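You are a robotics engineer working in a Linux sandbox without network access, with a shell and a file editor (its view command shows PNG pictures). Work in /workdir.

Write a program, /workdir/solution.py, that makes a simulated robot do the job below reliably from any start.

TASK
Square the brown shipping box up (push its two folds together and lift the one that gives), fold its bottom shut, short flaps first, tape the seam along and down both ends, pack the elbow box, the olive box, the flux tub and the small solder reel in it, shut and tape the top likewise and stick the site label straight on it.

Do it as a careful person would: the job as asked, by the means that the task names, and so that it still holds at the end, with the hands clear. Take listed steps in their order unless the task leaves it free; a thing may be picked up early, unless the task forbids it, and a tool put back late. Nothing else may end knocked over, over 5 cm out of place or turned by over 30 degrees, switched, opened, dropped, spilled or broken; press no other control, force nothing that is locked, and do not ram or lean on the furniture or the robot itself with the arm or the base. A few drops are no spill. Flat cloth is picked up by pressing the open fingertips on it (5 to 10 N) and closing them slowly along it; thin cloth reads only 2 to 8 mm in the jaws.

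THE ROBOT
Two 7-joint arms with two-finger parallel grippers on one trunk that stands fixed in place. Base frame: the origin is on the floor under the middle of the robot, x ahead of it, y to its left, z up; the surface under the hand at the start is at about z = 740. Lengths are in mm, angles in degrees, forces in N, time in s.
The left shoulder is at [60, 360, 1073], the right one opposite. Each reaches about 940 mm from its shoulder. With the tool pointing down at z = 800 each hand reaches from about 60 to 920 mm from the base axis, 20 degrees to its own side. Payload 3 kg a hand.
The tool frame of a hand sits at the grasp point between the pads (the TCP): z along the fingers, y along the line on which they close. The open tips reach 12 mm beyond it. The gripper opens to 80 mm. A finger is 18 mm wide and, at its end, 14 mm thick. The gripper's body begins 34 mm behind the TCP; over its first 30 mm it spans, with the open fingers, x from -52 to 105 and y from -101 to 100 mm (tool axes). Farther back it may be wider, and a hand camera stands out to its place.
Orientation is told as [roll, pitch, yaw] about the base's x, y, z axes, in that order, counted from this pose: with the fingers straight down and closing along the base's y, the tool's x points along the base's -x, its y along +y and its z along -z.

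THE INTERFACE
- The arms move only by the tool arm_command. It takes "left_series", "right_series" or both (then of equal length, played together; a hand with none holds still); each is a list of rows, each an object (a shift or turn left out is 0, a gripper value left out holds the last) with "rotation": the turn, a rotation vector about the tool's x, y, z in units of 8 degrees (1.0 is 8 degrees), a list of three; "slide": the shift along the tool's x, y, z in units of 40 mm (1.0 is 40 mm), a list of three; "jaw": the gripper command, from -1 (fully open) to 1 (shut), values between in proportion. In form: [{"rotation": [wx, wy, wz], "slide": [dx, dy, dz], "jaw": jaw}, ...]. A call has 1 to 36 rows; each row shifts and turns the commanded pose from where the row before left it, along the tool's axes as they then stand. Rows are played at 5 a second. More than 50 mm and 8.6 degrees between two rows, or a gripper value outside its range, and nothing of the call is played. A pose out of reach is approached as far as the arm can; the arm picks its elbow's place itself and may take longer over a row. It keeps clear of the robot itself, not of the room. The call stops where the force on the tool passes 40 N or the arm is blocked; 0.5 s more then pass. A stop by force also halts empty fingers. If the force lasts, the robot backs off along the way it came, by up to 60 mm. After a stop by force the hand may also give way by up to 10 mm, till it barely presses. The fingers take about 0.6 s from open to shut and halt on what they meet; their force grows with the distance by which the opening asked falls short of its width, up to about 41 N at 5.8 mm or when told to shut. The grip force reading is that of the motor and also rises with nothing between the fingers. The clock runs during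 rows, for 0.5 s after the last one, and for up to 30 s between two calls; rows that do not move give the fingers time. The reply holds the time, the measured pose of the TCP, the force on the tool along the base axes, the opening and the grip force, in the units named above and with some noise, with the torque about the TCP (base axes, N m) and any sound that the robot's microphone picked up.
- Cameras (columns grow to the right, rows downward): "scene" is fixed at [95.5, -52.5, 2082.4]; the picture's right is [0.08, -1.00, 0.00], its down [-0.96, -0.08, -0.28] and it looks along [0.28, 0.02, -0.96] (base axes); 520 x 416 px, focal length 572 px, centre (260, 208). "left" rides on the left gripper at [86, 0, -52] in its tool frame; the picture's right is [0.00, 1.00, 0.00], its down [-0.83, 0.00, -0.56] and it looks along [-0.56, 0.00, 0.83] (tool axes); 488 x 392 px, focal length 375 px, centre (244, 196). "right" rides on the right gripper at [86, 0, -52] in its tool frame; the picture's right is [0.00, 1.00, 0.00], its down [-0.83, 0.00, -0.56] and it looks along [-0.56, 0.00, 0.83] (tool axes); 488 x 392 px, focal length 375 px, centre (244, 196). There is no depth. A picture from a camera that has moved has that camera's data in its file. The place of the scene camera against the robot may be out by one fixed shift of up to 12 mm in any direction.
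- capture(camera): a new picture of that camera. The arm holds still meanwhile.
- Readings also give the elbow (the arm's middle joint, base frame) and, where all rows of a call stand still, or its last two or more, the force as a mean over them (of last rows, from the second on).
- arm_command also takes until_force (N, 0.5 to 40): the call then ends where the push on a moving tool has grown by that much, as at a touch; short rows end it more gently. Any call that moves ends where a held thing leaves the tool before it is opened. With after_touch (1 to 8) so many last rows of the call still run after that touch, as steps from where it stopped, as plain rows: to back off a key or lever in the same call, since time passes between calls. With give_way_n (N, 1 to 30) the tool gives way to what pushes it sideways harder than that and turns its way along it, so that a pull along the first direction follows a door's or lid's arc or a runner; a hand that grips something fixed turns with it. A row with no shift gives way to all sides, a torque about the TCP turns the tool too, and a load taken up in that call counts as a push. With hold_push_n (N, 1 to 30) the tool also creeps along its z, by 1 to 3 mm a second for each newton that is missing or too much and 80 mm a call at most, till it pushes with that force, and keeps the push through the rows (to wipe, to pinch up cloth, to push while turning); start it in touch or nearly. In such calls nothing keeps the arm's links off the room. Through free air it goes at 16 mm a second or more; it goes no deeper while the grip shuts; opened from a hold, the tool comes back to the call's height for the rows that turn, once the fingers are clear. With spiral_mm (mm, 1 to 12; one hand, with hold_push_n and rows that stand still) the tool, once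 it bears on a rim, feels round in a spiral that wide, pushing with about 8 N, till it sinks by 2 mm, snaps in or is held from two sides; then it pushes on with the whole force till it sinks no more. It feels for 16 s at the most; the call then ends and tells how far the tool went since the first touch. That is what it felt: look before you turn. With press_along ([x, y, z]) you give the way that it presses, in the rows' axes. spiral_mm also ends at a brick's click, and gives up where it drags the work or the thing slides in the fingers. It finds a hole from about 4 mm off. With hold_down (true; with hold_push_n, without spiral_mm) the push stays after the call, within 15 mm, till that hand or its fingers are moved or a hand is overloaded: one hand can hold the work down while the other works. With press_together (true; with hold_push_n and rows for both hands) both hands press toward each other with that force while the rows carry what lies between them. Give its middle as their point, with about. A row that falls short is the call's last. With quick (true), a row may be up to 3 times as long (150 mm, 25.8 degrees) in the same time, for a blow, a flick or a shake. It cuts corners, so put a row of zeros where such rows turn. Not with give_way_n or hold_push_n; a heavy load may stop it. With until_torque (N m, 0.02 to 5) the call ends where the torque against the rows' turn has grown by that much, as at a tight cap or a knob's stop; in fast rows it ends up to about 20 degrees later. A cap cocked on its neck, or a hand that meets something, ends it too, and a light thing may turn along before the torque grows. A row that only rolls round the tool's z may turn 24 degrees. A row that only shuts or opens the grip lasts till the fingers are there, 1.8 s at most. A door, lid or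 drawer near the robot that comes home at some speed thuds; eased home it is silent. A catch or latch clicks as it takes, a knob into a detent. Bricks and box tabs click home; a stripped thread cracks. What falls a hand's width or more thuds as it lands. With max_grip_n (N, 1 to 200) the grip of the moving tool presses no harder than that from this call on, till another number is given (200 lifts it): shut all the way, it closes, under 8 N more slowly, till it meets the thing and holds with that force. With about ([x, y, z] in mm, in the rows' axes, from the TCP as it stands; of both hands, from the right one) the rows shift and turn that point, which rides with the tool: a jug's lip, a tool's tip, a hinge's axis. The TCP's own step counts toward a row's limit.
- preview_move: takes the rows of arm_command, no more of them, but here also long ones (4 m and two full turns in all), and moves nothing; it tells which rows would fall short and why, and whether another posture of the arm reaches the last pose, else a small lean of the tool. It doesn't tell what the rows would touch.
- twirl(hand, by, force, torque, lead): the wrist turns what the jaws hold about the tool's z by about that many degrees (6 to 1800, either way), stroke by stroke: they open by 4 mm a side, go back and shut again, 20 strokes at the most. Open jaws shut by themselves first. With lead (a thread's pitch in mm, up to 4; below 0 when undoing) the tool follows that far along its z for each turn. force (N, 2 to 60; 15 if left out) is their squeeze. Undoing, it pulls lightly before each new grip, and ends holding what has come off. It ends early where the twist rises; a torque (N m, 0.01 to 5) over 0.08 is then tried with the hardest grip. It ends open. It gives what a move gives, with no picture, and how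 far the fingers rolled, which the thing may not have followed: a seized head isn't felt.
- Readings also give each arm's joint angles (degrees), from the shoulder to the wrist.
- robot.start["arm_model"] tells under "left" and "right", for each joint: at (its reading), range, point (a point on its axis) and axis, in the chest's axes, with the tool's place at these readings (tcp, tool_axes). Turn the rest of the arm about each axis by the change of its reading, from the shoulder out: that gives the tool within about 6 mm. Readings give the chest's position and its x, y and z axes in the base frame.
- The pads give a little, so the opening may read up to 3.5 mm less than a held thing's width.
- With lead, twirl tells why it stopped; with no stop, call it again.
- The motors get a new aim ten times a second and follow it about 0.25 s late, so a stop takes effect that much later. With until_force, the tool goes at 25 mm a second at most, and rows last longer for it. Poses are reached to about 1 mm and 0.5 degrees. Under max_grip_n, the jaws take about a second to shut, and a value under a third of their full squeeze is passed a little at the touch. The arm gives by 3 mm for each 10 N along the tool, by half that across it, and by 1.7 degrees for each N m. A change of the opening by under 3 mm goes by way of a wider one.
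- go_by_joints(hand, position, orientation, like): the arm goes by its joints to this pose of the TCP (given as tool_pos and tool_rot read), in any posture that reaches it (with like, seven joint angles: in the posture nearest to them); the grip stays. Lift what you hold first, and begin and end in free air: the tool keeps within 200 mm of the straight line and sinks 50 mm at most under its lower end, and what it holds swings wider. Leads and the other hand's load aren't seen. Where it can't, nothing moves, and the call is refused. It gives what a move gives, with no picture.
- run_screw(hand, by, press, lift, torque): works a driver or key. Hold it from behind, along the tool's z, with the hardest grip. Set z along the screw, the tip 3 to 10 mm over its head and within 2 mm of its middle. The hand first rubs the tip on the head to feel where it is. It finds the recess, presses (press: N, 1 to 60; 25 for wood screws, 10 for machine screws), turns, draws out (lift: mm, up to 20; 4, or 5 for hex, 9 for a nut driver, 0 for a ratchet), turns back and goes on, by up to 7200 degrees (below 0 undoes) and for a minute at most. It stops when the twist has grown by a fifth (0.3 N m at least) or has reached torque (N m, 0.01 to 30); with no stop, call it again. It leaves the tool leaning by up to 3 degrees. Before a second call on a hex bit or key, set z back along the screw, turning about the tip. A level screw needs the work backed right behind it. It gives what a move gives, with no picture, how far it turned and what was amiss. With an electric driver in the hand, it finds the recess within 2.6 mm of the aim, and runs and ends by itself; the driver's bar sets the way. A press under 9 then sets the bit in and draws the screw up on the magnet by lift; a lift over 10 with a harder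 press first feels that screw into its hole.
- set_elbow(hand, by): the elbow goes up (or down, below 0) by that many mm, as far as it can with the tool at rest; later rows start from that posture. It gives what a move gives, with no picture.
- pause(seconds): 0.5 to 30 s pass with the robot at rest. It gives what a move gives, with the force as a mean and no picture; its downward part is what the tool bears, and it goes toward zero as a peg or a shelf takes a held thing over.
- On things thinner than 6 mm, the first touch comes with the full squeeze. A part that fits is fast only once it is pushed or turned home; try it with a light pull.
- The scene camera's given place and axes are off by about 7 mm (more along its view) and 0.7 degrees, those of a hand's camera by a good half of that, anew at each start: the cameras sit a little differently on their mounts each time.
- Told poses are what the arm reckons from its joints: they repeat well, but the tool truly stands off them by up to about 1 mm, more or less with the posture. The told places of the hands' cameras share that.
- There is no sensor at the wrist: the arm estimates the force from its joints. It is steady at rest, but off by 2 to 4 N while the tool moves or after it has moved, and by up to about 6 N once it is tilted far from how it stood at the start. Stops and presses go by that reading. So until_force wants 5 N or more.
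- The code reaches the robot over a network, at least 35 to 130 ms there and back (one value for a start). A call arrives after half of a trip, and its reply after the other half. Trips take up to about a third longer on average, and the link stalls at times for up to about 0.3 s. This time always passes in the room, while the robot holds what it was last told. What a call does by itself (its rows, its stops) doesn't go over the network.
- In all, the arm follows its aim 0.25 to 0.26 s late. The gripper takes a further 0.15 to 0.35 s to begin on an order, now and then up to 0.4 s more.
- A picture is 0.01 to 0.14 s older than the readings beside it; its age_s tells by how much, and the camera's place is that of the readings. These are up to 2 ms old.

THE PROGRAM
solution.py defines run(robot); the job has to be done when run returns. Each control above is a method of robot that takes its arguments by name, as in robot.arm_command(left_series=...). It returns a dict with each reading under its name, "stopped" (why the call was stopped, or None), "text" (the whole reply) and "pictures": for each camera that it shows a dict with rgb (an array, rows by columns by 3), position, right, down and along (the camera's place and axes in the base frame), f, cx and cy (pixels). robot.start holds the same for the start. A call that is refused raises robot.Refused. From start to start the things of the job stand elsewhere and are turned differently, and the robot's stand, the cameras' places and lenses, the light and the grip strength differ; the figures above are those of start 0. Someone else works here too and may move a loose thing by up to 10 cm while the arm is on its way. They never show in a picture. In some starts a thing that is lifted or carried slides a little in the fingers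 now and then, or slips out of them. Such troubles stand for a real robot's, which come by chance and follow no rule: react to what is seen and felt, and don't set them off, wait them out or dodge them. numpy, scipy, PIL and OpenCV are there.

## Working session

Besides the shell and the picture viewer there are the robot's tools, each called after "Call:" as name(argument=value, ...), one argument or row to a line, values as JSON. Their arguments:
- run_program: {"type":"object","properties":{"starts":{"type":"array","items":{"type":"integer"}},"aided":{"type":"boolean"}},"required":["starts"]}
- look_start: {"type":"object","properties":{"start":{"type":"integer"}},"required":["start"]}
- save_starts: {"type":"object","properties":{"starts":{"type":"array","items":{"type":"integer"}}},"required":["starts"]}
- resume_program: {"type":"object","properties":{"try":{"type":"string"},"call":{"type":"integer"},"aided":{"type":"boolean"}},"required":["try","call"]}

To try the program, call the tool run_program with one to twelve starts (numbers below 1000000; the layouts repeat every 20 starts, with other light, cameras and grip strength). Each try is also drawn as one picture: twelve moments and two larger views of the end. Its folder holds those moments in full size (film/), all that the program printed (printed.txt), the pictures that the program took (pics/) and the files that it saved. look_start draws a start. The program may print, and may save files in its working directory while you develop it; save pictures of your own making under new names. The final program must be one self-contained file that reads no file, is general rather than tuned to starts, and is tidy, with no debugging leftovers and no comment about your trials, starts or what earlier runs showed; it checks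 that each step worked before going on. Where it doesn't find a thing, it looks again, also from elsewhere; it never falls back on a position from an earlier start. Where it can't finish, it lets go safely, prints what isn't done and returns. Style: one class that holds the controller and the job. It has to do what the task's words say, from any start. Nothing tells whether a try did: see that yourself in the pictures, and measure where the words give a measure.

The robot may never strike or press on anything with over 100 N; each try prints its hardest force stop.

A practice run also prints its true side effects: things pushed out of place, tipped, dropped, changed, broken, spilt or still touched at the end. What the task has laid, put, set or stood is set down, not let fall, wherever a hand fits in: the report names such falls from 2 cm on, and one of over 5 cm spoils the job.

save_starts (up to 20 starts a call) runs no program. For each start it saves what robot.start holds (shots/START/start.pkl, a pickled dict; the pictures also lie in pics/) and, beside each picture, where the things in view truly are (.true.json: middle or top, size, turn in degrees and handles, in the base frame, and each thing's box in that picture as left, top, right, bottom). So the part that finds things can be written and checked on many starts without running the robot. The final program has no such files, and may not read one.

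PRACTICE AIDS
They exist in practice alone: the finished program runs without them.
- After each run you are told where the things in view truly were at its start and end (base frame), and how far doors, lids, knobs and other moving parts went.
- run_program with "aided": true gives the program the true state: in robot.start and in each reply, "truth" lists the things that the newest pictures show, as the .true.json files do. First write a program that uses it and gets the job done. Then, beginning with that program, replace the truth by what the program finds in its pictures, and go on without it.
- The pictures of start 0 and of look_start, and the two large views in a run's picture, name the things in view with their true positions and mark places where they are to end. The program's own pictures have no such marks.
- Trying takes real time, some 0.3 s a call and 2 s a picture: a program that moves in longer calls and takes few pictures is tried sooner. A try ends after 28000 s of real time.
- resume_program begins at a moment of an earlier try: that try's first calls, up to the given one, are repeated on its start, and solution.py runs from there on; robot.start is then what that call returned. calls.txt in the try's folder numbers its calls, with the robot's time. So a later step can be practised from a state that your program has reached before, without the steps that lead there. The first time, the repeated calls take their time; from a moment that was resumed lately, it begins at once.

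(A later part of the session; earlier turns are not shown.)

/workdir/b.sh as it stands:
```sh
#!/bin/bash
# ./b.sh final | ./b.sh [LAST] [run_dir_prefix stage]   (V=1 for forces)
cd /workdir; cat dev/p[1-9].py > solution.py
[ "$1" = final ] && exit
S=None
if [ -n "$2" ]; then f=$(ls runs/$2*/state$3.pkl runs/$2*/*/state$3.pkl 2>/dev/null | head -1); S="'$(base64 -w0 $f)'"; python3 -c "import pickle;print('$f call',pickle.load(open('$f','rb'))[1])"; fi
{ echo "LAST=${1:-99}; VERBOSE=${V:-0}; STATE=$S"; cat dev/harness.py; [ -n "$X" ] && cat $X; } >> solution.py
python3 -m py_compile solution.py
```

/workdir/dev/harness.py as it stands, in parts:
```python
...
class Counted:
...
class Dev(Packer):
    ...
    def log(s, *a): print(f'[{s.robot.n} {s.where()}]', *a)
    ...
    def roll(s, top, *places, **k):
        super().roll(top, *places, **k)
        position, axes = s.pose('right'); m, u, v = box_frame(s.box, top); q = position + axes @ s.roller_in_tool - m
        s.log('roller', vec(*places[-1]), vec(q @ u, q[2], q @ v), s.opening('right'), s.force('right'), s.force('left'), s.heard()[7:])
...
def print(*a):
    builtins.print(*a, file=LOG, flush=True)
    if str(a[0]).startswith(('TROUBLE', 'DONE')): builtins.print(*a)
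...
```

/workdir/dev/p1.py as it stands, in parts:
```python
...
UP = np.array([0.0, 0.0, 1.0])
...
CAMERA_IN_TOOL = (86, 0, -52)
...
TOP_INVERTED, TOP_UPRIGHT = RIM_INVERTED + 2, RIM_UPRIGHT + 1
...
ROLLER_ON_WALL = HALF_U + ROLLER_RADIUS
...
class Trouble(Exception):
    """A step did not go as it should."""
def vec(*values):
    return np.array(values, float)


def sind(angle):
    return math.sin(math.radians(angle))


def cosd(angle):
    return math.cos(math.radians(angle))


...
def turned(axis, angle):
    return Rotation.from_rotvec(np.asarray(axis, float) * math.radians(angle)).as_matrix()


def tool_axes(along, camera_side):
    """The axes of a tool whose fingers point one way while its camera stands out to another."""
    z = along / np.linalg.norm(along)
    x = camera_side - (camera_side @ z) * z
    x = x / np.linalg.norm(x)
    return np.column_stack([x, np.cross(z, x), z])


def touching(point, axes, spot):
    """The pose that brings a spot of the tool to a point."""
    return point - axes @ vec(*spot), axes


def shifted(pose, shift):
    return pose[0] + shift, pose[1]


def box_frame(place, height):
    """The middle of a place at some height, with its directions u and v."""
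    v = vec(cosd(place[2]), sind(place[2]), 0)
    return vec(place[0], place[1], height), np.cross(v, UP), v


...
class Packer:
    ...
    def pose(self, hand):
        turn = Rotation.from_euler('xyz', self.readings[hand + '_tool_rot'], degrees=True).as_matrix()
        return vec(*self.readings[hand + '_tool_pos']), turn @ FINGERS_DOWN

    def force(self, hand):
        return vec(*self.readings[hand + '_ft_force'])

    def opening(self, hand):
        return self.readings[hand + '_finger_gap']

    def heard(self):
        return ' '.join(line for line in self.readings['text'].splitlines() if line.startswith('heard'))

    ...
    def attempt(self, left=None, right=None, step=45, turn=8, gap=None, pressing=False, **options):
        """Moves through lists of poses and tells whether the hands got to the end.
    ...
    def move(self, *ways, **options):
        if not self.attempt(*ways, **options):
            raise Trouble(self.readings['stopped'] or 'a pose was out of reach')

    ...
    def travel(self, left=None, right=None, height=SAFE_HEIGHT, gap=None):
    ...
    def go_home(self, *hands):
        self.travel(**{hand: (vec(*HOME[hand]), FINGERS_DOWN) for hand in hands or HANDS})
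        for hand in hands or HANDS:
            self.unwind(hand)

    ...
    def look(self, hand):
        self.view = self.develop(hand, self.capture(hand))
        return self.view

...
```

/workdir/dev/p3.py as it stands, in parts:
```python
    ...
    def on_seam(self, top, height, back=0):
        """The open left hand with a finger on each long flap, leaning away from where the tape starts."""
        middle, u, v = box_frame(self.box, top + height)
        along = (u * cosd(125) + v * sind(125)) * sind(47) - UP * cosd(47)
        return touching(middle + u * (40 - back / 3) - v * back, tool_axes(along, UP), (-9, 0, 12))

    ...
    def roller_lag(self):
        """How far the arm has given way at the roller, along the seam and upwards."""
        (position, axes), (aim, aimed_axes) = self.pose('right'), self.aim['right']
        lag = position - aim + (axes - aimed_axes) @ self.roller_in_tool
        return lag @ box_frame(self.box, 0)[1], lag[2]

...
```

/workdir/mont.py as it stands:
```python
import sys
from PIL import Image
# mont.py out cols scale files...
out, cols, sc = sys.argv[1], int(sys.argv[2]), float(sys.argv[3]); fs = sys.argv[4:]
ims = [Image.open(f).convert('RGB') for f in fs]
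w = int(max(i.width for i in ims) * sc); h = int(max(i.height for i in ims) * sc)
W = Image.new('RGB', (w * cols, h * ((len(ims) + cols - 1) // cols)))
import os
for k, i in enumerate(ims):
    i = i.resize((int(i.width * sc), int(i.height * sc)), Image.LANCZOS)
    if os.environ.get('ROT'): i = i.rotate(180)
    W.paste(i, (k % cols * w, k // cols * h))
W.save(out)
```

Call:
resume_program(
  try="runs/073_start5",
  call=61,
  aided=true,
)

```text
start 5: the program ran to its end; ended at 237 s after 31 calls; force stops 0; side effects: order box back bottom is still touched; order box front bottom is still touched; order gun is still touched; picture: runs/078_start5/film.png
truly, at the start (base frame, mm): elbow box middle [335.0, 120.0, 764.0], turned 68.0 degrees; brown shipping box inside top [389.0, -219.0, 828.0], turned -83.0 degrees; olive box middle [455.0, 177.0, 760.0], turned 68.0 degrees; flux tub middle [373.0, 213.0, 764.0], turned 68.0 degrees; small solder reel middle [417.0, 82.0, 759.0], turned 68.0 degrees; site label middle [597.0, 27.0, 815.0], turned -69.0 degrees; label feeder middle [621.0, 36.0, 777.0], turned -69.0 degrees; brown shipping box back top flap middle [546.0, -372.0, 752.0], turned to 0.0 degrees (shut 90.0, open 0.0); brown shipping box back wall middle [453.0, -383.0, 752.0], turned to 178.0 degrees (shut 90.0, open 0.0); order tray middle [394.0, 145.0, 746.0], turned 68.0 degrees; brown shipping box front top flap middle [526.0, -203.0, 742.0], turned to 0.0 degrees (shut 90.0, open 0.0); brown shipping box left top flap middle [518.0, -168.0, 749.0], turned to 0.0 degrees (shut 90.0, open 0.0); brown shipping box back bottom flap middle [360.0, -394.0, 752.0], turned to 0.0 degrees (shut 90.0, open 0.0); brown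 shipping box left wall middle [429.0, -179.0, 749.0], turned to 2.0 degrees (shut 90.0, open 0.0); red tape gun middle [451.0, -627.0, 769.0], turned 13.0 degrees; shipping box leaflet middle [865.0, -195.0, 873.0], turned -86.0 degrees
truly, at the end (base frame, mm): brown shipping box middle [400.0, -198.0, 876.0], turned -94.0 degrees; elbow box middle [335.0, 120.0, 764.0], turned 68.0 degrees; brown shipping box inside top [487.0, -205.0, 921.0], turned -94.0 degrees; olive box middle [455.0, 177.0, 760.0], turned 68.0 degrees; flux tub middle [373.0, 213.0, 764.0], turned 68.0 degrees; small solder reel middle [417.0, 82.0, 759.0], turned 68.0 degrees; site label middle [597.0, 27.0, 815.0], turned -69.0 degrees; brown shipping box right bottom flap middle [480.0, -280.0, 923.0], turned to 90.1 degrees (shut 90.0, open 0.0); brown shipping box back bottom flap middle [531.0, -202.0, 927.0], turned to 90.3 degrees (shut 90.0, open 0.0); brown shipping box front bottom flap middle [443.0, -201.0, 927.0], turned to 90.3 degrees (shut 90.0, open 0.0); brown shipping box left bottom flap middle [494.0, -123.0, 923.0], turned to 90.2 degrees (shut 90.0, open 0.0); red tape gun middle [503.0, -20.0, 1057.0], turned 38.0 degrees; brown shipping box left wall middle [496.0, -80.0, 876.0], turned to 91.7 degrees (shut 90.0, open 0.0); brown shipping box front top flap middle [403.0, -198.0, 783.0], turned to 3.7 degrees (shut 90.0, open 0.0); brown shipping box left top flap middle [496.0, -80.0, 786.0], turned to 0.0 degrees (shut 90.0, open 0.0); label feeder middle [621.0, 36.0, 777.0], turned -69.0 degrees
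truly, parts that move: brown shipping box back top flap turns from 90 (shut) to 0 (open) degrees: 0 at the start, -1.1 to 0.1 on the way, -1.1 at the end; brown shipping box back wall turns from 90 (shut) to 0 (open) degrees: 178 at the start, 88.1 to 178 on the way, 88.3 at the end; brown shipping box front top flap turns from 90 (shut) to 0 (open) degrees: 0 at the start, 0 to 3.7 on the way, 3.7 at the end; brown shipping box left top flap turns from 90 (shut) to 0 (open) degrees: 0 at the start, 0 to 0 on the way, 0 at the end; brown shipping box back bottom flap turns from 90 (shut) to 0 (open) degrees: 0 at the start, 0 to 90.3 on the way, 90.3 at the end; brown shipping box left wall turns from 90 (shut) to 0 (open) degrees: 2 at the start, 2 to 91.9 on the way, 91.7 at the end; brown shipping box front bottom flap turns from 90 (shut) to 0 (open) degrees: 51.5 at the start, 51.5 to 90.3 on the way, 90.3 at the end; brown shipping box right bottom flap turns from 90 (shut) to 0 (open) degrees: 89.7 at the start, 89.7 to 90.1 on the way, 90.1 at the end
TROUBLE tape its bottom test ['tape_bottom:978', 'tape:972', 'run_tape:941']
```

```bash
cd /workdir && d=$(ls -d runs/*|tail -1); tail -n +9 $d/log.txt | cut -c1-200; ls $d/pics | tail -4
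```

```text
[80 run_tape:938] roller [-161.1   40. ] [-159.2   39.6    1.6] 21.8 [-0.5 -1.4 -3. ] [ 1.6 -1.2 -0.5] 
[83 start_tape:1229] roller [-146.1  -48. ] [-147.6  -49.1   -1.7] 21.8 [ 0.2 -0.6 -4.3] [ 4.  -1.4 14.3] 
[84 start_tape:1230] roller [-126.1  -48.     0. ] [-133.8  -49.    -1. ] 21.8 [-1.7  3.3 -5.2] [ 3.7 -1.1 13.7] 
[85 start_tape:1232] roller [-126.1  -48.     0.     0.     3. ] [-121.7  -47.5   -1.6] 22.6 [-0.8  3.2 -3.9] [ 3.2 -1.9 12.7] 
[85 start_tape:1233]     3 [-9.4 -1.5] 22.6 [0.9, 0.02, 0.12] 26.9
[86 start_tape:1232] roller [-126.1  -48.     0.     0.     6. ] [-109.2  -45.    -1.6] 23.8 [-0.1  2.7 -3.1] [ 2.8 -1.3 13.7] 
[86 start_tape:1233]     6 [-10.6  -1.9] 23.8 [0.98, 0.16, 0.1] 25.8
[87 start_tape:1232] roller [-126.1  -48.     0.     0.     9. ] [-96.1 -41.3  -1.8] 24.6 [ 1.1  3.1 -3.7] [ 2.5 -1.1 13.3] 
[87 start_tape:1233]     9 [-11.1  -1.7] 24.6 [1.16, 0.16, 0.03] 26.1
[88 start_tape:1232] roller [-126.1  -48.     0.     0.    12. ] [-82.8 -38.1  -2. ] 25.7 [ 1.1  3.3 -4.6] [ 3.4 -1.7 13.4] 
[88 start_tape:1233]     12 [-11.1  -2.6] 25.7 [1.01, 0.15, 0.0] 25.9
[89 start_tape:1232] roller [-126.1  -48.     0.     0.    15. ] [-70.  -33.3  -1.7] 26.9 [ 0.6  4.2 -4.4] [ 2.5 -0.6 13.8] 
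[89 start_tape:1233]     15 [-11.4  -2.8] 26.9 [1.06, 0.15, 0.18] 26.2
[90 start_tape:1232] roller [-126.1  -48.     0.     0.    18. ] [-59.4 -29.2  -1.5] 28.1 [ 0.5  3.4 -5.7] [ 2.8 -1.7 12.8] 
[90 start_tape:1233]     18 [-13.6  -4.2] 28.1 [1.22, 0.11, 0.05] 26.0
[92 start_tape:1236] roller [-126.1   -6.     0.     0.    18. ] [-58.4  12.3  -2.8] 28.1 [ 1.8  5.  -4.1] [ 2.7 -2.6 12.9] rip, rip
TROUBLE tape its bottom test ['tape_bottom:978', 'tape:972', 'run_tape:941']
100_right.json
100_right.png
119_right.json
119_right.png
```

```bash
cd /workdir
cat > dev/x.py <<'EOF'
class Dev(Dev):
    def on_roller(s, top, along, height, lean=0, across=0, pry=0):
        p, A = super().on_roller(top, along, height, lean, across)
        return p, turned(box_frame(s.box, 0)[2], -pry) @ A
    def start_tape(s, top):
        wall = -ROLLER_ON_WALL; D = 85
        s.roll(top, (wall - 15, 0), (wall - 10, -D), step=25)
        s.roll(top, (wall + 10, -D, 0), step=4, pressing=True)
        for pry in (9, 15, 16.5, 18, 19.5, 21, 22.5, 24, 26):
            s.roll(top, (wall + 10, -D, 0, 0, pry), step=4, turn=1, pressing=True)
            s.log('   ', pry, vec(*s.roller_lag()), s.opening('right'), s.readings['right_wrist_torque'], s.readings['right_finger_force'])
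            if s.roller_lag()[0] < -19: break
        s.look('right')
        for k in range(8):
            s.roll(top, (wall + 10 - 3 * k, -D + 10 * k, 0, 0, pry), step=4, pressing=True)
            s.roll(top, (wall + 10 - 3 * k, -D + 10 * k + 10, 0, 0, pry), step=3, pressing=True)
            s.log('   ', k, vec(*s.roller_lag()))
        s.roll(top, (wall - 20, -6, 0, 0, pry), (wall - 40, 150, 0), step=15, pressing=True)
        s.look('right')
        s.move([s.on_seam(top, 90), s.on_seam(top, 90, 110)], step=20)
        s.roll(top, (wall - 40, 190, 0), (350, 190, 0), step=40)
        s.go_home('left')
        middle, u, v = box_frame(s.box, top); side = -1
        axes = tool_axes(-UP * cosd(12) - side * u * sind(12), side * u)
        s.travel(left=touching(middle + side * u * 300 + UP * 100, axes, CAMERA_IN_TOOL), gap=80)
        s.look('left')
        raise Trouble('test')
EOF
V=1 X=dev/x.py ./b.sh 5 073_start5 5
```

```text
runs/073_start5/state5.pkl call 61
```

Call:
resume_program(
  try="runs/073_start5",
  call=61,
  aided=true,
)

```text
start 5: the program ran to its end; ended at 277 s after 57 calls; force stops 0; side effects: order gun is still touched; picture: runs/079_start5/film.png
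truly, at the start (base frame, mm): elbow box middle [335.0, 120.0, 764.0], turned 68.0 degrees; brown shipping box inside top [389.0, -219.0, 828.0], turned -83.0 degrees; olive box middle [455.0, 177.0, 760.0], turned 68.0 degrees; flux tub middle [373.0, 213.0, 764.0], turned 68.0 degrees; small solder reel middle [417.0, 82.0, 759.0], turned 68.0 degrees; site label middle [597.0, 27.0, 815.0], turned -69.0 degrees; label feeder middle [621.0, 36.0, 777.0], turned -69.0 degrees; brown shipping box back top flap middle [546.0, -372.0, 752.0], turned to 0.0 degrees (shut 90.0, open 0.0); brown shipping box back wall middle [453.0, -383.0, 752.0], turned to 178.0 degrees (shut 90.0, open 0.0); order tray middle [394.0, 145.0, 746.0], turned 68.0 degrees; brown shipping box front top flap middle [526.0, -203.0, 742.0], turned to 0.0 degrees (shut 90.0, open 0.0); brown shipping box left top flap middle [518.0, -168.0, 749.0], turned to 0.0 degrees (shut 90.0, open 0.0); brown shipping box back bottom flap middle [360.0, -394.0, 752.0], turned to 0.0 degrees (shut 90.0, open 0.0); brown shipping box left wall middle [429.0, -179.0, 749.0], turned to 2.0 degrees (shut 90.0, open 0.0); red tape gun middle [451.0, -627.0, 769.0], turned 13.0 degrees; shipping box leaflet middle [865.0, -195.0, 873.0], turned -86.0 degrees
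truly, at the end (base frame, mm): brown shipping box middle [404.0, -196.0, 876.0], turned -95.0 degrees; elbow box middle [335.0, 120.0, 764.0], turned 68.0 degrees; brown shipping box inside top [491.0, -203.0, 921.0], turned -95.0 degrees; olive box middle [455.0, 177.0, 760.0], turned 68.0 degrees; flux tub middle [373.0, 213.0, 764.0], turned 68.0 degrees; small solder reel middle [417.0, 82.0, 759.0], turned 68.0 degrees; site label middle [597.0, 27.0, 815.0], turned -69.0 degrees; brown shipping box left bottom flap middle [498.0, -123.0, 924.0], turned to 89.0 degrees (shut 90.0, open 0.0); brown shipping box left wall middle [501.0, -80.0, 876.0], turned to 91.3 degrees (shut 90.0, open 0.0); red tape gun middle [470.0, -500.0, 1243.0], turned -4.0 degrees; brown shipping box back bottom flap middle [543.0, -203.0, 953.0], turned to 53.4 degrees (shut 90.0, open 0.0); brown shipping box front bottom flap middle [439.0, -199.0, 953.0], turned to 53.4 degrees (shut 90.0, open 0.0); brown shipping box left top flap middle [501.0, -80.0, 787.0], turned to 0.0 degrees (shut 90.0, open 0.0); brown shipping box back wall middle [578.0, -206.0, 876.0], turned to 88.7 degrees (shut 90.0, open 0.0); label feeder middle [621.0, 36.0, 777.0], turned -69.0 degrees; brown shipping box right bottom flap middle [484.0, -279.0, 923.0], turned to 89.7 degrees (shut 90.0, open 0.0)
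truly, parts that move: brown shipping box back top flap turns from 90 (shut) to 0 (open) degrees: 0 at the start, -1 to 0.1 on the way, -1 at the end; brown shipping box back wall turns from 90 (shut) to 0 (open) degrees: 178 at the start, 88.1 to 178 on the way, 88.7 at the end; brown shipping box front top flap turns from 90 (shut) to 0 (open) degrees: 0 at the start, 0 to 3.6 on the way, 1.4 at the end; brown shipping box left top flap turns from 90 (shut) to 0 (open) degrees: 0 at the start, 0 to 0 on the way, 0 at the end; brown shipping box back bottom flap turns from 90 (shut) to 0 (open) degrees: 0 at the start, 0 to 90.3 on the way, 53.4 at the end; brown shipping box left wall turns from 90 (shut) to 0 (open) degrees: 2 at the start, 2 to 91.9 on the way, 91.3 at the end; brown shipping box front bottom flap turns from 90 (shut) to 0 (open) degrees: 51.5 at the start, 51.5 to 90.3 on the way, 53.4 at the end; brown shipping box right bottom flap turns from 90 (shut) to 0 (open) degrees: 89.7 at the start, 89.7 to 90.1 on the way, 89.7 at the end
TROUBLE tape its bottom test ['tape_bottom:978', 'tape:972', 'run_tape:941']
```

```bash
cd /workdir && d=$(ls -d runs/*|tail -1); tail -n +9 $d/log.txt | grep -v "start_tape:123[26]" | cut -c1-170; python3 mont.py /tmp/m.png 3 0.9 $(ls $d/pics/*.png | tail -3)
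```

```text
[80 run_tape:938] roller [-161.1   40. ] [-160.5   39.6   -0.1] 21.8 [ 0.2 -2.1 -2.3] [ 1.1 -2.1 -2.5] 
[83 start_tape:1229] roller [-146.1  -85. ] [-146.   -85.5    0.8] 21.8 [-0.3 -1.6 -3.1] [ 3.4 -0.4 13.6] 
[84 start_tape:1230] roller [-126.1  -85.     0. ] [-133.8  -84.7    1.2] 21.8 [ 0.4  3.4 -3.9] [ 4.  -0.5 13.7] 
[85 start_tape:1233]     9 [-10.5  -1.3] 25.0 [1.04, -0.03, 0.1] 25.5
[86 start_tape:1233]     15 [-11.3  -2.7] 26.9 [1.29, 0.26, 0.09] 26.2
[87 start_tape:1233]     16.5 [-11.5  -2.9] 27.7 [1.21, 0.22, 0.14] 26.0
[88 start_tape:1233]     18 [-11.7  -3.2] 28.5 [1.2, 0.03, 0.03] 26.2
[89 start_tape:1233]     19.5 [-13.7  -3.9] 28.9 [1.22, 0.08, 0.2] 25.8
[90 start_tape:1233]     21 [-13.7  -4.7] 29.6 [1.39, 0.14, 0.16] 25.5
[91 start_tape:1233]     22.5 [-13.7  -4.8] 30.4 [1.36, 0.23, 0.08] 25.5
[92 start_tape:1233]     24 [-14.7  -5.7] 30.8 [1.58, 0.23, -0.07] 25.6
[93 start_tape:1233]     26 [-15.4  -6.2] 32.0 [1.66, 0.4, -0.02] 26.3
[95 start_tape:1237] roller [-126.1  -85.     0.     0.    26. ] [-28.4 -50.1  -0.5] 32.0 [ 2.4  6.1 -3.3] [ 3.2 -3.1 14. ] 
[96 start_tape:1238] roller [-126.1  -75.     0.     0.    26. ] [-27.7 -39.6  -0.5] 32.0 [ 1.4  6.4 -4.3] [ 2.  -2.  13.7] 
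[96 start_tape:1239]     0 [-14.7  -5.7]
[97 start_tape:1237] roller [-129.1  -75.     0.     0.    26. ] [-28.  -39.   -0.3] 32.0 [ 1.5  4.4 -3.4] [ 1.9 -2.9 12.7] 
[98 start_tape:1238] roller [-129.1  -65.     0.     0.    26. ] [-28.3 -28.6  -0.6] 32.0 [ 1.3  4.2 -3.6] [ 1.8 -3.8 12.8] 
[98 start_tape:1239]     1 [-12.3  -4.7]
[99 start_tape:1237] roller [-132.1  -65.     0.     0.    26. ] [-28.4 -28.1  -0.8] 32.0 [ 1.1  3.4 -3.7] [ 1.7 -3.8 12.9] 
[100 start_tape:1238] roller [-132.1  -55.     0.     0.    26. ] [-28.6 -18.3  -0.4] 32.0 [ 0.6  3.8 -4.6] [ 1.5 -3.3 12.8] 
[100 start_tape:1239]     2 [-9.7 -4.4]
[101 start_tape:1237] roller [-135.1  -55.     0.     0.    26. ] [-29.1 -17.5  -0.2] 32.0 [ 1.9  3.1 -3.5] [ 2.4 -3.3 12.5] 
[102 start_tape:1238] roller [-135.1  -45.     0.     0.    26. ] [-29.2  -7.6  -0.1] 32.0 [ 1.9  2.7 -4.6] [ 2.1 -2.5 12.7] 
[102 start_tape:1239]     3 [-7.2 -3.8]
[103 start_tape:1237] roller [-138.1  -45.     0.     0.    26. ] [-30.2  -6.4  -0.4] 32.0 [ 1.2  2.  -5.1] [ 2.5 -2.  12.1] 
[104 start_tape:1238] roller [-138.1  -35.     0.     0.    26. ] [-31.    2.3  -0.3] 32.0 [ 1.2  2.7 -4.2] [ 2.6 -2.3 12.7] 
[104 start_tape:1239]     4 [-6.  -3.8]
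[105 start_tape:1237] roller [-141.1  -35.     0.     0.    26. ] [-32.8   3.4  -0.5] 31.6 [ 1.8  2.7 -3.9] [ 2.9 -2.2 12.9] 
[106 start_tape:1238] roller [-141.1  -25.     0.     0.    26. ] [-33.9  12.8  -0.5] 31.6 [ 3.1  2.1 -4. ] [ 2.  -2.7 12.7] 
[106 start_tape:1239]     5 [-5.9 -3.4]
[107 start_tape:1237] roller [-144.1  -25.     0.     0.    26. ] [-36.2  13.2  -0.3] 31.2 [ 2.7  1.4 -3.8] [ 1.4 -2.  12.5] 
[108 start_tape:1238] roller [-144.1  -15.     0.     0.    26. ] [-36.5  22.7  -0.9] 31.2 [ 1.4  0.7 -3.6] [ 1.9 -1.7 12.5] 
[108 start_tape:1239]     6 [-5.6 -3.4]
[109 start_tape:1237] roller [-147.1  -15.     0.     0.    26. ] [-38.5  22.9  -0.6] 30.8 [ 0.3  0.3 -3. ] [ 1.8 -1.8 12.5] 
[110 start_tape:1238] roller [-147.1   -5.     0.     0.    26. ] [-39.6  32.4  -0.5] 30.8 [ 0.1  1.7 -2.6] [ 1.2 -1.5 12.2] 
[110 start_tape:1239]     7 [-5.6 -3.7]
[111 start_tape:1240] roller [-176.1  150.     0. ] [-175.   149.2    0.6] 21.8 [ 0.  -0.8 -4.7] [ 3.3 -1.5 12.5] 
[114 start_tape:1243] roller [350. 190.   0.] [348.8 187.6  -1.2] 21.8 [-0.7 -0.8 -4.2] [ 2.  -1.2 -2.6] 
[116 swing:1182] swing left [ 60. -42. -41. 136. -26.  80.  33.] [  3. -30.   4. 137.   3.  73.   6.]
TROUBLE tape its bottom test ['tape_bottom:978', 'tape:972', 'run_tape:941']
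```

View /tmp/m.png

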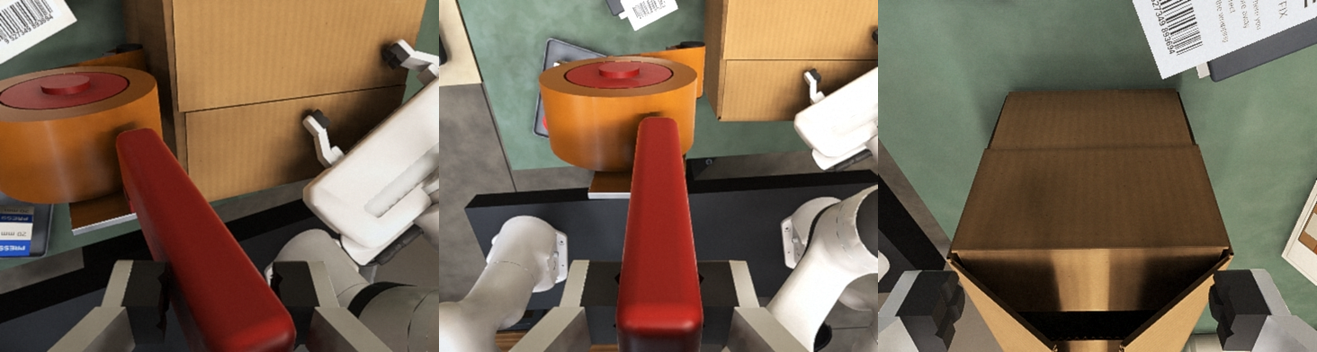

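```bash
cd /workdir && cat > dev/x.py <<'EOF'
class Dev(Dev):
    def roll(s, top, *places, **k): Packer.roll(s, top, *places, **k)
    def start_tape(s, top):
        wall = -ROLLER_ON_WALL; D = 80
        s.roll(top, (wall - 15, 0), (wall - 10, -D), step=25)
        s.log('free', vec(*s.roller_lag()))
        d = 10
        def press(want):
            nonlocal d
            for _ in range(5):
                s.roll(top, (wall + d, -D), step=4, pressing=True)
                lag = -s.roller_lag()[0]
                if s.heard(): s.log('   press', d, D, lag, s.heard())
                if abs(lag - want) < 0.8: break
                d += (want - lag) * 1.1
        for D1, want in ((72, 12.5), (64, 12.5), (58, 12.5), (52, 12.5), (46, 12.5), (40, 12.5), (28, 7), (16, 4), (4, 12.5)):
            press(want); D = D1
            s.roll(top, (wall + d, -D), step=3, pressing=True)
            s.log('   ', D, round(d, 1), vec(*s.roller_lag()), s.opening('right'), s.force('right'), s.heard())
        s.roll(top, (wall - 20, -6), (wall - 40, 150, 0), step=15, pressing=True)
        s.move([s.on_seam(top, 90), s.on_seam(top, 90, 110)], step=20)
        s.roll(top, (wall - 40, 190, 0), (350, 190, 0), step=40)
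        s.go_home('left')
        middle, u, v = box_frame(s.box, top); side = -1
        axes = tool_axes(-UP * cosd(12) - side * u * sind(12), side * u)
        s.travel(left=touching(middle + side * u * 300 + UP * 100, axes, CAMERA_IN_TOOL), gap=80)
        s.look('left')
        raise Trouble('test')
EOF
V=1 X=dev/x.py ./b.sh 5 073_start1/ 5; grep "^== 5" runs/073_start1/log.txt
```

```text
== 5 tape its bottom (call 64)Traceback (most recent call last):
  File "<string>", line 1, in <module>
    import pickle;print(' call',pickle.load(open('','rb'))[1])
                                            ~~~~^^^^^^^^^
FileNotFoundError: [Errno 2] No such file or directory: ''
```

```bash
cd /workdir && sed -i 's#f=$(ls runs/$2\*/state$3.pkl runs/$2\*/\*/state$3.pkl 2>/dev/null | head -1)#f=runs/$2/state$3.pkl#' b.sh && V=1 X=dev/x.py ./b.sh 5 073_start1 5
```

```text
runs/073_start1/state5.pkl call 64
```

Call:
resume_program(
  try="runs/073_start1",
  call=64,
  aided=true,
)

```text
start 1: the program ran to its end; ended at 257 s after 53 calls; force stops 0; side effects: order gun is still touched; picture: runs/080_start1/film.png
truly, at the start (base frame, mm): elbow box middle [623.0, 253.0, 764.0], turned -83.0 degrees; brown shipping box inside top [527.0, -209.0, 828.0], turned -87.0 degrees; olive box middle [545.0, 146.0, 760.0], turned -83.0 degrees; flux tub middle [635.0, 154.0, 764.0], turned -83.0 degrees; small solder reel middle [533.0, 248.0, 759.0], turned -83.0 degrees; site label middle [762.0, 26.0, 815.0], turned -84.0 degrees; order tray middle [583.0, 203.0, 746.0], turned -83.0 degrees; brown shipping box back top flap middle [675.0, -370.0, 752.0], turned to 0.0 degrees (shut 90.0, open 0.0); brown shipping box back wall middle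 [581.0, -376.0, 752.0], turned to 178.0 degrees (shut 90.0, open 0.0); brown shipping box front top flap middle [665.0, -201.0, 742.0], turned to 0.0 degrees (shut 90.0, open 0.0); brown shipping box left top flap middle [659.0, -166.0, 749.0], turned to 0.0 degrees (shut 90.0, open 0.0); brown shipping box left wall middle [569.0, -171.0, 749.0], turned to 2.0 degrees (shut 90.0, open 0.0); brown shipping box back bottom flap middle [487.0, -381.0, 752.0], turned to 0.0 degrees (shut 90.0, open 0.0); brown shipping box front bottom flap middle [477.0, -212.0, 742.0], turned to 0.0 degrees (shut 90.0, open 0.0); brown shipping box left bottom flap middle [479.0, -176.0, 749.0], turned to 0.0 degrees (shut 90.0, open 0.0); shipping box leaflet middle [945.0, -343.0, 873.0], turned -89.0 degrees
truly, at the end (base frame, mm): brown shipping box middle [434.0, -154.0, 876.0], turned -95.0 degrees; elbow box middle [623.0, 253.0, 764.0], turned -83.0 degrees; brown shipping box inside top [521.0, -161.0, 921.0], turned -95.0 degrees; olive box middle [545.0, 146.0, 760.0], turned -83.0 degrees; flux tub middle [635.0, 154.0, 764.0], turned -83.0 degrees; small solder reel middle [533.0, 248.0, 759.0], turned -83.0 degrees; site label middle [762.0, 26.0, 815.0], turned -84.0 degrees; brown shipping box front bottom flap middle [469.0, -157.0, 953.0], turned to 53.4 degrees (shut 90.0, open 0.0); red tape gun middle [537.0, 69.0, 1223.0], turned -7.0 degrees; brown shipping box right bottom flap middle [513.0, -237.0, 923.0], turned to 90.6 degrees (shut 90.0, open 0.0); brown shipping box left bottom flap middle [528.0, -81.0, 924.0], turned to 89.6 degrees (shut 90.0, open 0.0); brown shipping box back bottom flap middle [573.0, -161.0, 953.0], turned to 53.4 degrees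 (shut 90.0, open 0.0); brown shipping box left wall middle [531.0, -37.0, 876.0], turned to 91.3 degrees (shut 90.0, open 0.0); brown shipping box front top flap middle [435.0, -154.0, 783.0], turned to 1.2 degrees (shut 90.0, open 0.0); brown shipping box right top flap middle [511.0, -280.0, 787.0], turned to -0.0 degrees (shut 90.0, open 0.0); brown shipping box left top flap middle [531.0, -37.0, 787.0], turned to 0.0 degrees (shut 90.0, open 0.0)
truly, parts that move: brown shipping box back top flap turns from 90 (shut) to 0 (open) degrees: 0 at the start, -0.5 to 1 on the way, 1 at the end; brown shipping box back wall turns from 90 (shut) to 0 (open) degrees: 178 at the start, 49.6 to 178 on the way, 88.7 at the end; brown shipping box front top flap turns from 90 (shut) to 0 (open) degrees: 0 at the start, 0 to 2.5 on the way, 1.2 at the end; brown shipping box left top flap turns from 90 (shut) to 0 (open) degrees: 0 at the start, 0 to 0 on the way, 0 at the end; brown shipping box left wall turns from 90 (shut) to 0 (open) degrees: 2 at the start, 2 to 130.4 on the way, 91.3 at the end; brown shipping box back bottom flap turns from 90 (shut) to 0 (open) degrees: 0 at the start, 0 to 90.3 on the way, 53.4 at the end; brown shipping box front bottom flap turns from 90 (shut) to 0 (open) degrees: 0 at the start, 0 to 90.3 on the way, 53.4 at the end; brown shipping box left bottom flap turns from 90 (shut) to 0 (open) degrees: 0 at the start, 0 to 147.8 on the way, 89.6 at the end
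TROUBLE tape its bottom a pose was out of reach ['tape_bottom:978', 'tape:972', 'run_tape:941', 'start_tape:1244', 'roll:1224', 'roll:880']
```

```bash
cd /workdir && d=$(ls -d runs/*|tail -1); tail -n +7 $d/log.txt | cut -c1-170; python3 mont.py /tmp/m.png 1 1.5 $(ls $d/pics/*.png | tail -1)
```

```text
[78 sight_gun:1192] gun reach 268.7 [-21.4  32.5 266.2] grip 41.2
[81 swing:1182] swing left [-59. -36. 118. 107. -18.  59. -76.] [ 92.  22. -27. 105. -40.  67. -63.]
[86 start_tape:1228] free [1.3 0.4]
[87 press:1233] F [ 0.6  2.  20.4] [-0.4  3.6 -2.7] 79.5 21.8
[88 press:1233] F [ 1.3  1.4 20.1] [ 0.4  4.4 -3.1] 79.8 22.1
[89 press:1233] F [ 1.   0.9 19.8] [ 0.1  4.8 -2.1] 79.8 22.1
[90 press:1233] F [ 1.4  0.8 19.6] [ 0.1  4.9 -2.4] 79.8 22.1
[91 press:1233] F [ 1.5  1.4 20.1] [-0.1  4.6 -2.6] 79.8 22.1
[92 start_tape:1241]     72 21.7 [-11.7   0. ] 22.1 [-1.4  3.7 -3.4] 
[93 press:1233] F [ 1.3  0.5 19.9] [-1.5  3.6 -3.4] 79.8 22.1
[94 start_tape:1241]     64 21.7 [-11.1   0.5] 22.1 [-0.2  3.9 -2.6] 
[95 press:1233] F [ 1.4  1.3 19.9] [-0.3  3.8 -2.8] 79.8 22.1
[96 press:1233] F [ 1.1  1.3 20. ] [-0.3  4.1 -2.9] 79.8 22.1
[97 start_tape:1241]     58 23.7 [-11.1  -0.3] 22.4 [-1.2  4.3 -3.8] 
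[98 press:1233] F [ 1.7  1.5 19.7] [-1.5  4.2 -3.6] 79.8 22.4
[99 press:1233] F [ 2.3  1.1 19.3] [-0.8  4.7 -3.9] 79.8 22.4
[100 start_tape:1241]     52 25.1 [-11.3  -0.5] 22.4 [ 0.   3.8 -4.4] 
[101 press:1233] F [ 2.   0.4 19.2] [ 0.   3.8 -4.2] 79.8 22.4
[102 press:1233] F [ 1.9  1.1 18.9] [ 0.2  4.5 -4.5] 79.8 22.4
[103 start_tape:1241]     46 26.4 [-12.   -0.6] 22.4 [-0.6  4.3 -4. ] heard: rip
[104 press:1233] F [ 2.4  0.8 19.5] [-0.3  4.  -4. ] 79.8 22.4
[105 start_tape:1241]     40 26.4 [-11.5  -0.4] 22.4 [-0.4  3.8 -4.1] 
[106 press:1233] F [ 2.1  0.5 19.6] [-0.4  3.8 -4.3] 79.8 22.4
[107 press:1233] F [ 2.   0.7 20. ] [-1.   1.6 -3.5] 79.8 22.4
[108 start_tape:1241]     28 21.4 [-6.8  0.1] 22.4 [-0.8  3.6 -3.7] 
[109 press:1233] F [ 2.9  0.4 20.1] [-0.9  3.6 -3.6] 79.8 22.4
[110 press:1233] F [ 2.4  0.9 19.6] [-0.7  1.9 -2.7] 79.8 22.4
[111 start_tape:1241]     16 18.4 [-4.2  0.1] 22.4 [-0.3  3.  -2.9] 
[112 press:1233] F [ 3.   0.8 19.7] [ 0.   2.4 -2.8] 79.8 22.4
[113 press:1233] F [ 3.1  1.4 19.9] [ 0.1  5.2 -2.8] 79.8 22.4
[113 press:1235]    press 27.959960371739577 16 12.538276552248137 heard: rip
[114 start_tape:1241]     4 28.0 [-11.4   0.5] 22.4 [-0.7  3.8 -4.6] 
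[115 start_tape:1242] heard: snap
[117 start_tape:1244] right hand out of reach, approached as far as the arm can: row 1 (row 1: the arm would meet the other arm; short by 33.0 mm and 0.0 degrees)
[117 start_tape:1244] [ 408 -151 1026] [ 89  21 -24 105 -42  69 -63] [  97  178 1342] [ 535   52 1352] [  67   34  -57   37   29  115 -145] [ 207 -190 1310]
TROUBLE tape its bottom a pose was out of reach ['tape_bottom:978', 'tape:972', 'run_tape:941', 'start_tape:1244', 'roll:1224', 'roll:880']
```

View /tmp/m.png

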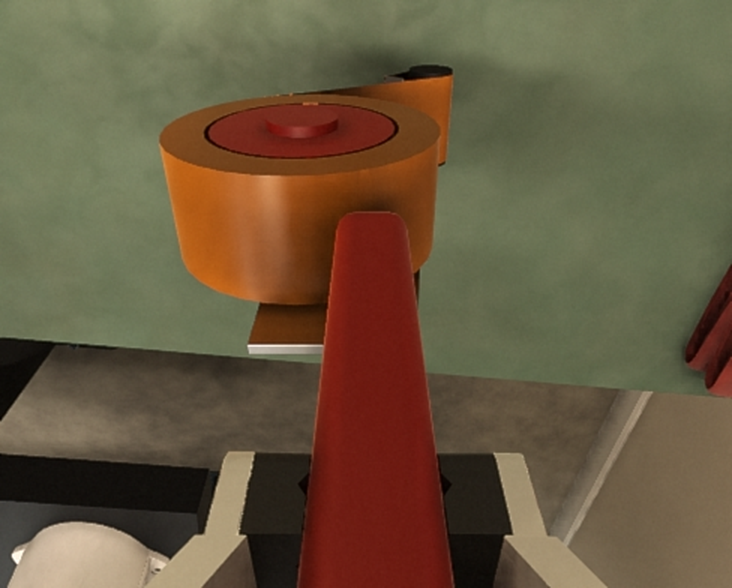

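```bash
cd /workdir
python3 -c "
from PIL import Image
im=Image.open('runs/080_start1/film.png'); print(im.size)"; ls runs/080_start1/film
```

```text
(1280, 1000)
00_0s.png
01_19s.png
02_31s.png
03_52s.png
04_79s.png
05_93s.png
06_109s.png
07_124s.png
08_162s.png
09_194s.png
10_223s.png
11_257s.png
```

View /workdir/runs/080_start1/film.png

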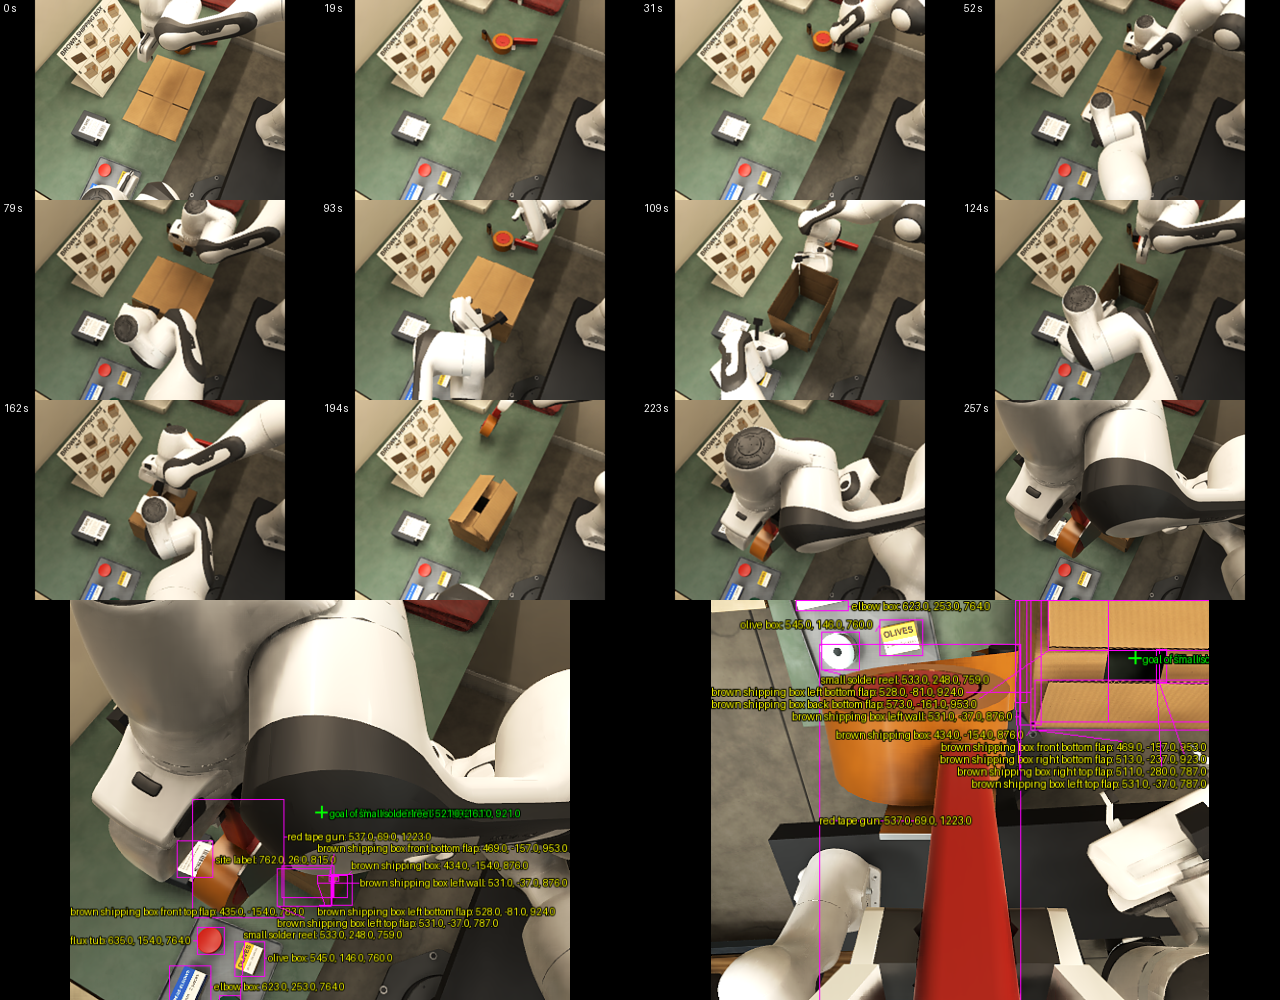

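```bash
cd /workdir && cat > dev/x.py <<'EOF'
def run(robot):
    s = Dev(Counted(robot)); s.box = vec(521, -161, -5); top = TOP_INVERTED
    s.move(right=[shifted(s.pose('right'), vec(90, 0, 0))])
    s.move([shifted(s.pose('left'), vec(-60, 60, -20))])
    s.attempt(right=[shifted(s.pose('right'), vec(0, -500, 0))])
    s.go_home('left')
    middle, u, v = box_frame(s.box, top); side = -1
    axes = tool_axes(-UP * cosd(12) - side * u * sind(12), side * u)
    s.travel(left=touching(middle + side * u * 300 + UP * 100, axes, CAMERA_IN_TOOL), gap=80)
    s.look('left')
EOF
V=1 X=dev/x.py ./b.sh 5
```

```text
(no output)
```

Call:
resume_program(
  try="runs/080_start1",
  call=116,
  aided=true,
)

```text
start 1: the program crashed; ended at 258 s after 1 calls; force stops 0; side effects: order gun is still touched; picture: runs/081_start1/film.png
truly, at the start (base frame, mm): elbow box middle [623.0, 253.0, 764.0], turned -83.0 degrees; brown shipping box inside top [527.0, -209.0, 828.0], turned -87.0 degrees; olive box middle [545.0, 146.0, 760.0], turned -83.0 degrees; flux tub middle [635.0, 154.0, 764.0], turned -83.0 degrees; small solder reel middle [533.0, 248.0, 759.0], turned -83.0 degrees; site label middle [762.0, 26.0, 815.0], turned -84.0 degrees; order tray middle [583.0, 203.0, 746.0], turned -83.0 degrees; brown shipping box back top flap middle [675.0, -370.0, 752.0], turned to 0.0 degrees (shut 90.0, open 0.0); brown shipping box back wall middle [581.0, -376.0, 752.0], turned to 178.0 degrees (shut 90.0, open 0.0); brown shipping box front top flap middle [665.0, -201.0, 742.0], turned to 0.0 degrees (shut 90.0, open 0.0); brown shipping box left top flap middle [659.0, -166.0, 749.0], turned to 0.0 degrees (shut 90.0, open 0.0); brown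 shipping box left wall middle [569.0, -171.0, 749.0], turned to 2.0 degrees (shut 90.0, open 0.0); brown shipping box back bottom flap middle [487.0, -381.0, 752.0], turned to 0.0 degrees (shut 90.0, open 0.0); brown shipping box front bottom flap middle [477.0, -212.0, 742.0], turned to 0.0 degrees (shut 90.0, open 0.0); brown shipping box left bottom flap middle [479.0, -176.0, 749.0], turned to 0.0 degrees (shut 90.0, open 0.0); shipping box leaflet middle [945.0, -343.0, 873.0], turned -89.0 degrees
truly, at the end (base frame, mm): brown shipping box middle [434.0, -154.0, 876.0], turned -95.0 degrees; elbow box middle [623.0, 253.0, 764.0], turned -83.0 degrees; brown shipping box inside top [521.0, -161.0, 921.0], turned -95.0 degrees; olive box middle [545.0, 146.0, 760.0], turned -83.0 degrees; flux tub middle [635.0, 154.0, 764.0], turned -83.0 degrees; small solder reel middle [533.0, 248.0, 759.0], turned -83.0 degrees; site label middle [762.0, 26.0, 815.0], turned -84.0 degrees; brown shipping box front bottom flap middle [469.0, -157.0, 953.0], turned to 53.4 degrees (shut 90.0, open 0.0); red tape gun middle [544.0, 68.0, 1217.0], turned -8.0 degrees; brown shipping box right bottom flap middle [513.0, -237.0, 923.0], turned to 90.6 degrees (shut 90.0, open 0.0); brown shipping box left bottom flap middle [528.0, -80.0, 924.0], turned to 89.6 degrees (shut 90.0, open 0.0); brown shipping box back bottom flap middle [573.0, -161.0, 953.0], turned to 53.4 degrees (shut 90.0, open 0.0); brown shipping box left wall middle [531.0, -37.0, 876.0], turned to 91.4 degrees (shut 90.0, open 0.0); brown shipping box front top flap middle [435.0, -154.0, 783.0], turned to 1.2 degrees (shut 90.0, open 0.0); brown shipping box right top flap middle [511.0, -280.0, 787.0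], turned to -0.0 degrees (shut 90.0, open 0.0); brown shipping box left top flap middle [531.0, -37.0, 787.0], turned to 0.0 degrees (shut 90.0, open 0.0)
truly, parts that move: brown shipping box back top flap turns from 90 (shut) to 0 (open) degrees: 0 at the start, 0 to 0 on the way, 0 at the end; brown shipping box back wall turns from 90 (shut) to 0 (open) degrees: 178 at the start, 88.1 to 178 on the way, 88.6 at the end; brown shipping box front top flap turns from 90 (shut) to 0 (open) degrees: 0 at the start, 0 to 2.4 on the way, 1.2 at the end; brown shipping box left top flap turns from 90 (shut) to 0 (open) degrees: 0 at the start, 0 to 0 on the way, 0 at the end; brown shipping box left wall turns from 90 (shut) to 0 (open) degrees: 2 at the start, 2 to 91.9 on the way, 91.4 at the end; brown shipping box back bottom flap turns from 90 (shut) to 0 (open) degrees: 0 at the start, 0 to 90.3 on the way, 53.4 at the end; brown shipping box front bottom flap turns from 90 (shut) to 0 (open) degrees: 0 at the start, 0 to 90.3 on the way, 53.4 at the end; brown shipping box left bottom flap turns from 90 (shut) to 0 (open) degrees: 0 at the start, 0 to 90.4 on the way, 89.6 at the end
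Traceback (most recent call last):
  File "solution.py", line 1225, in run
    s.move(right=[shifted(s.pose('right'), vec(90, 0, 0))])
    ~~~~~~^^^^^^^^^^^^^^^^^^^^^^^^^^^^^^^^^^^^^^^^^^^^^^^^^
  File "solution.py", line 265, in move
    raise Trouble(self.readings['stopped'] or 'a pose was out of reach')
<run_path>.Trouble: a pose was out of reach
```

```bash
cd /workdir && d=$(ls -d runs/*|tail -1); cat $d/log.txt | cut -c1-170; python3 mont.py /tmp/m.png 1 1.5 $(ls $d/pics/*.png | tail -1)
```

```text
[1 run:1225] right hand out of reach, approached as far as the arm can: row 1 (row 1: the arm would meet the other arm; short by 39.0 mm and 0.0 degrees)
[1 run:1225] [ 408 -151 1027] [ 89  21 -24 105 -42  69 -63] [  97  178 1342] [ 540   51 1346] [  69   34  -59   40   29  113 -146] [ 202 -188 1311]ls: cannot access 'runs/081_start1/pics/*.png': No such file or directory
Traceback (most recent call last):
  File "/workdir/mont.py", line 6, in <module>
    w = int(max(i.width for i in ims) * sc); h = int(max(i.height for i in ims) * sc)
            ~~~^^^^^^^^^^^^^^^^^^^^^^
ValueError: max() iterable argument is empty
```

View /tmp/m.png

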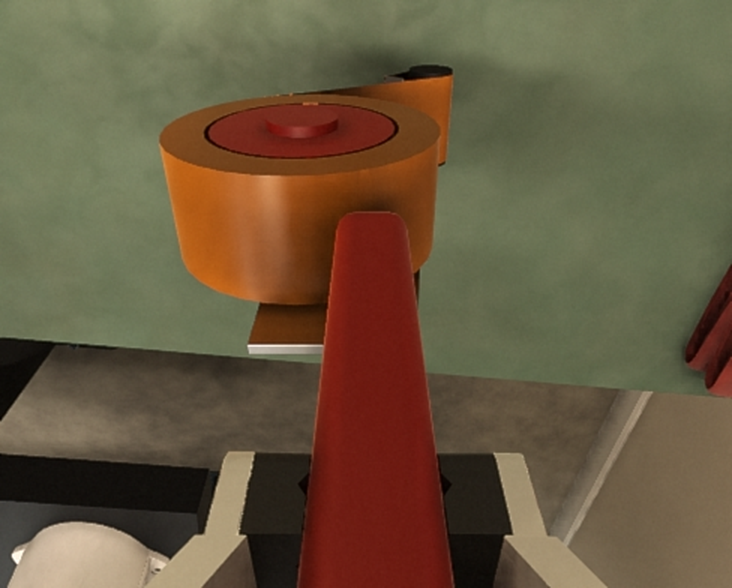

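```bash
cd /workdir && rm /tmp/m.png; cat > dev/x.py <<'EOF'
def run(robot):
    s = Dev(Counted(robot)); s.box = vec(521, -161, -5); top = TOP_INVERTED
    s.attempt([shifted(s.pose('left'), vec(-40, 0, -50))])
    s.attempt(right=[shifted(s.pose('right'), vec(40, 0, 40))])
    s.attempt([shifted(s.pose('left'), vec(-30, 100, 0))])
    s.attempt(right=[shifted(s.pose('right'), vec(0, -500, 0))])
    s.attempt([shifted(s.pose('left'), vec(0, 150, 0))])
    s.go_home('left')
    middle, u, v = box_frame(s.box, top); side = -1
    axes = tool_axes(-UP * cosd(12) - side * u * sind(12), side * u)
    s.travel(left=touching(middle + side * u * 300 + UP * 100, axes, CAMERA_IN_TOOL), gap=80)
    s.look('left')
EOF
V=1 X=dev/x.py ./b.sh 5
```

```text
(no output)
```

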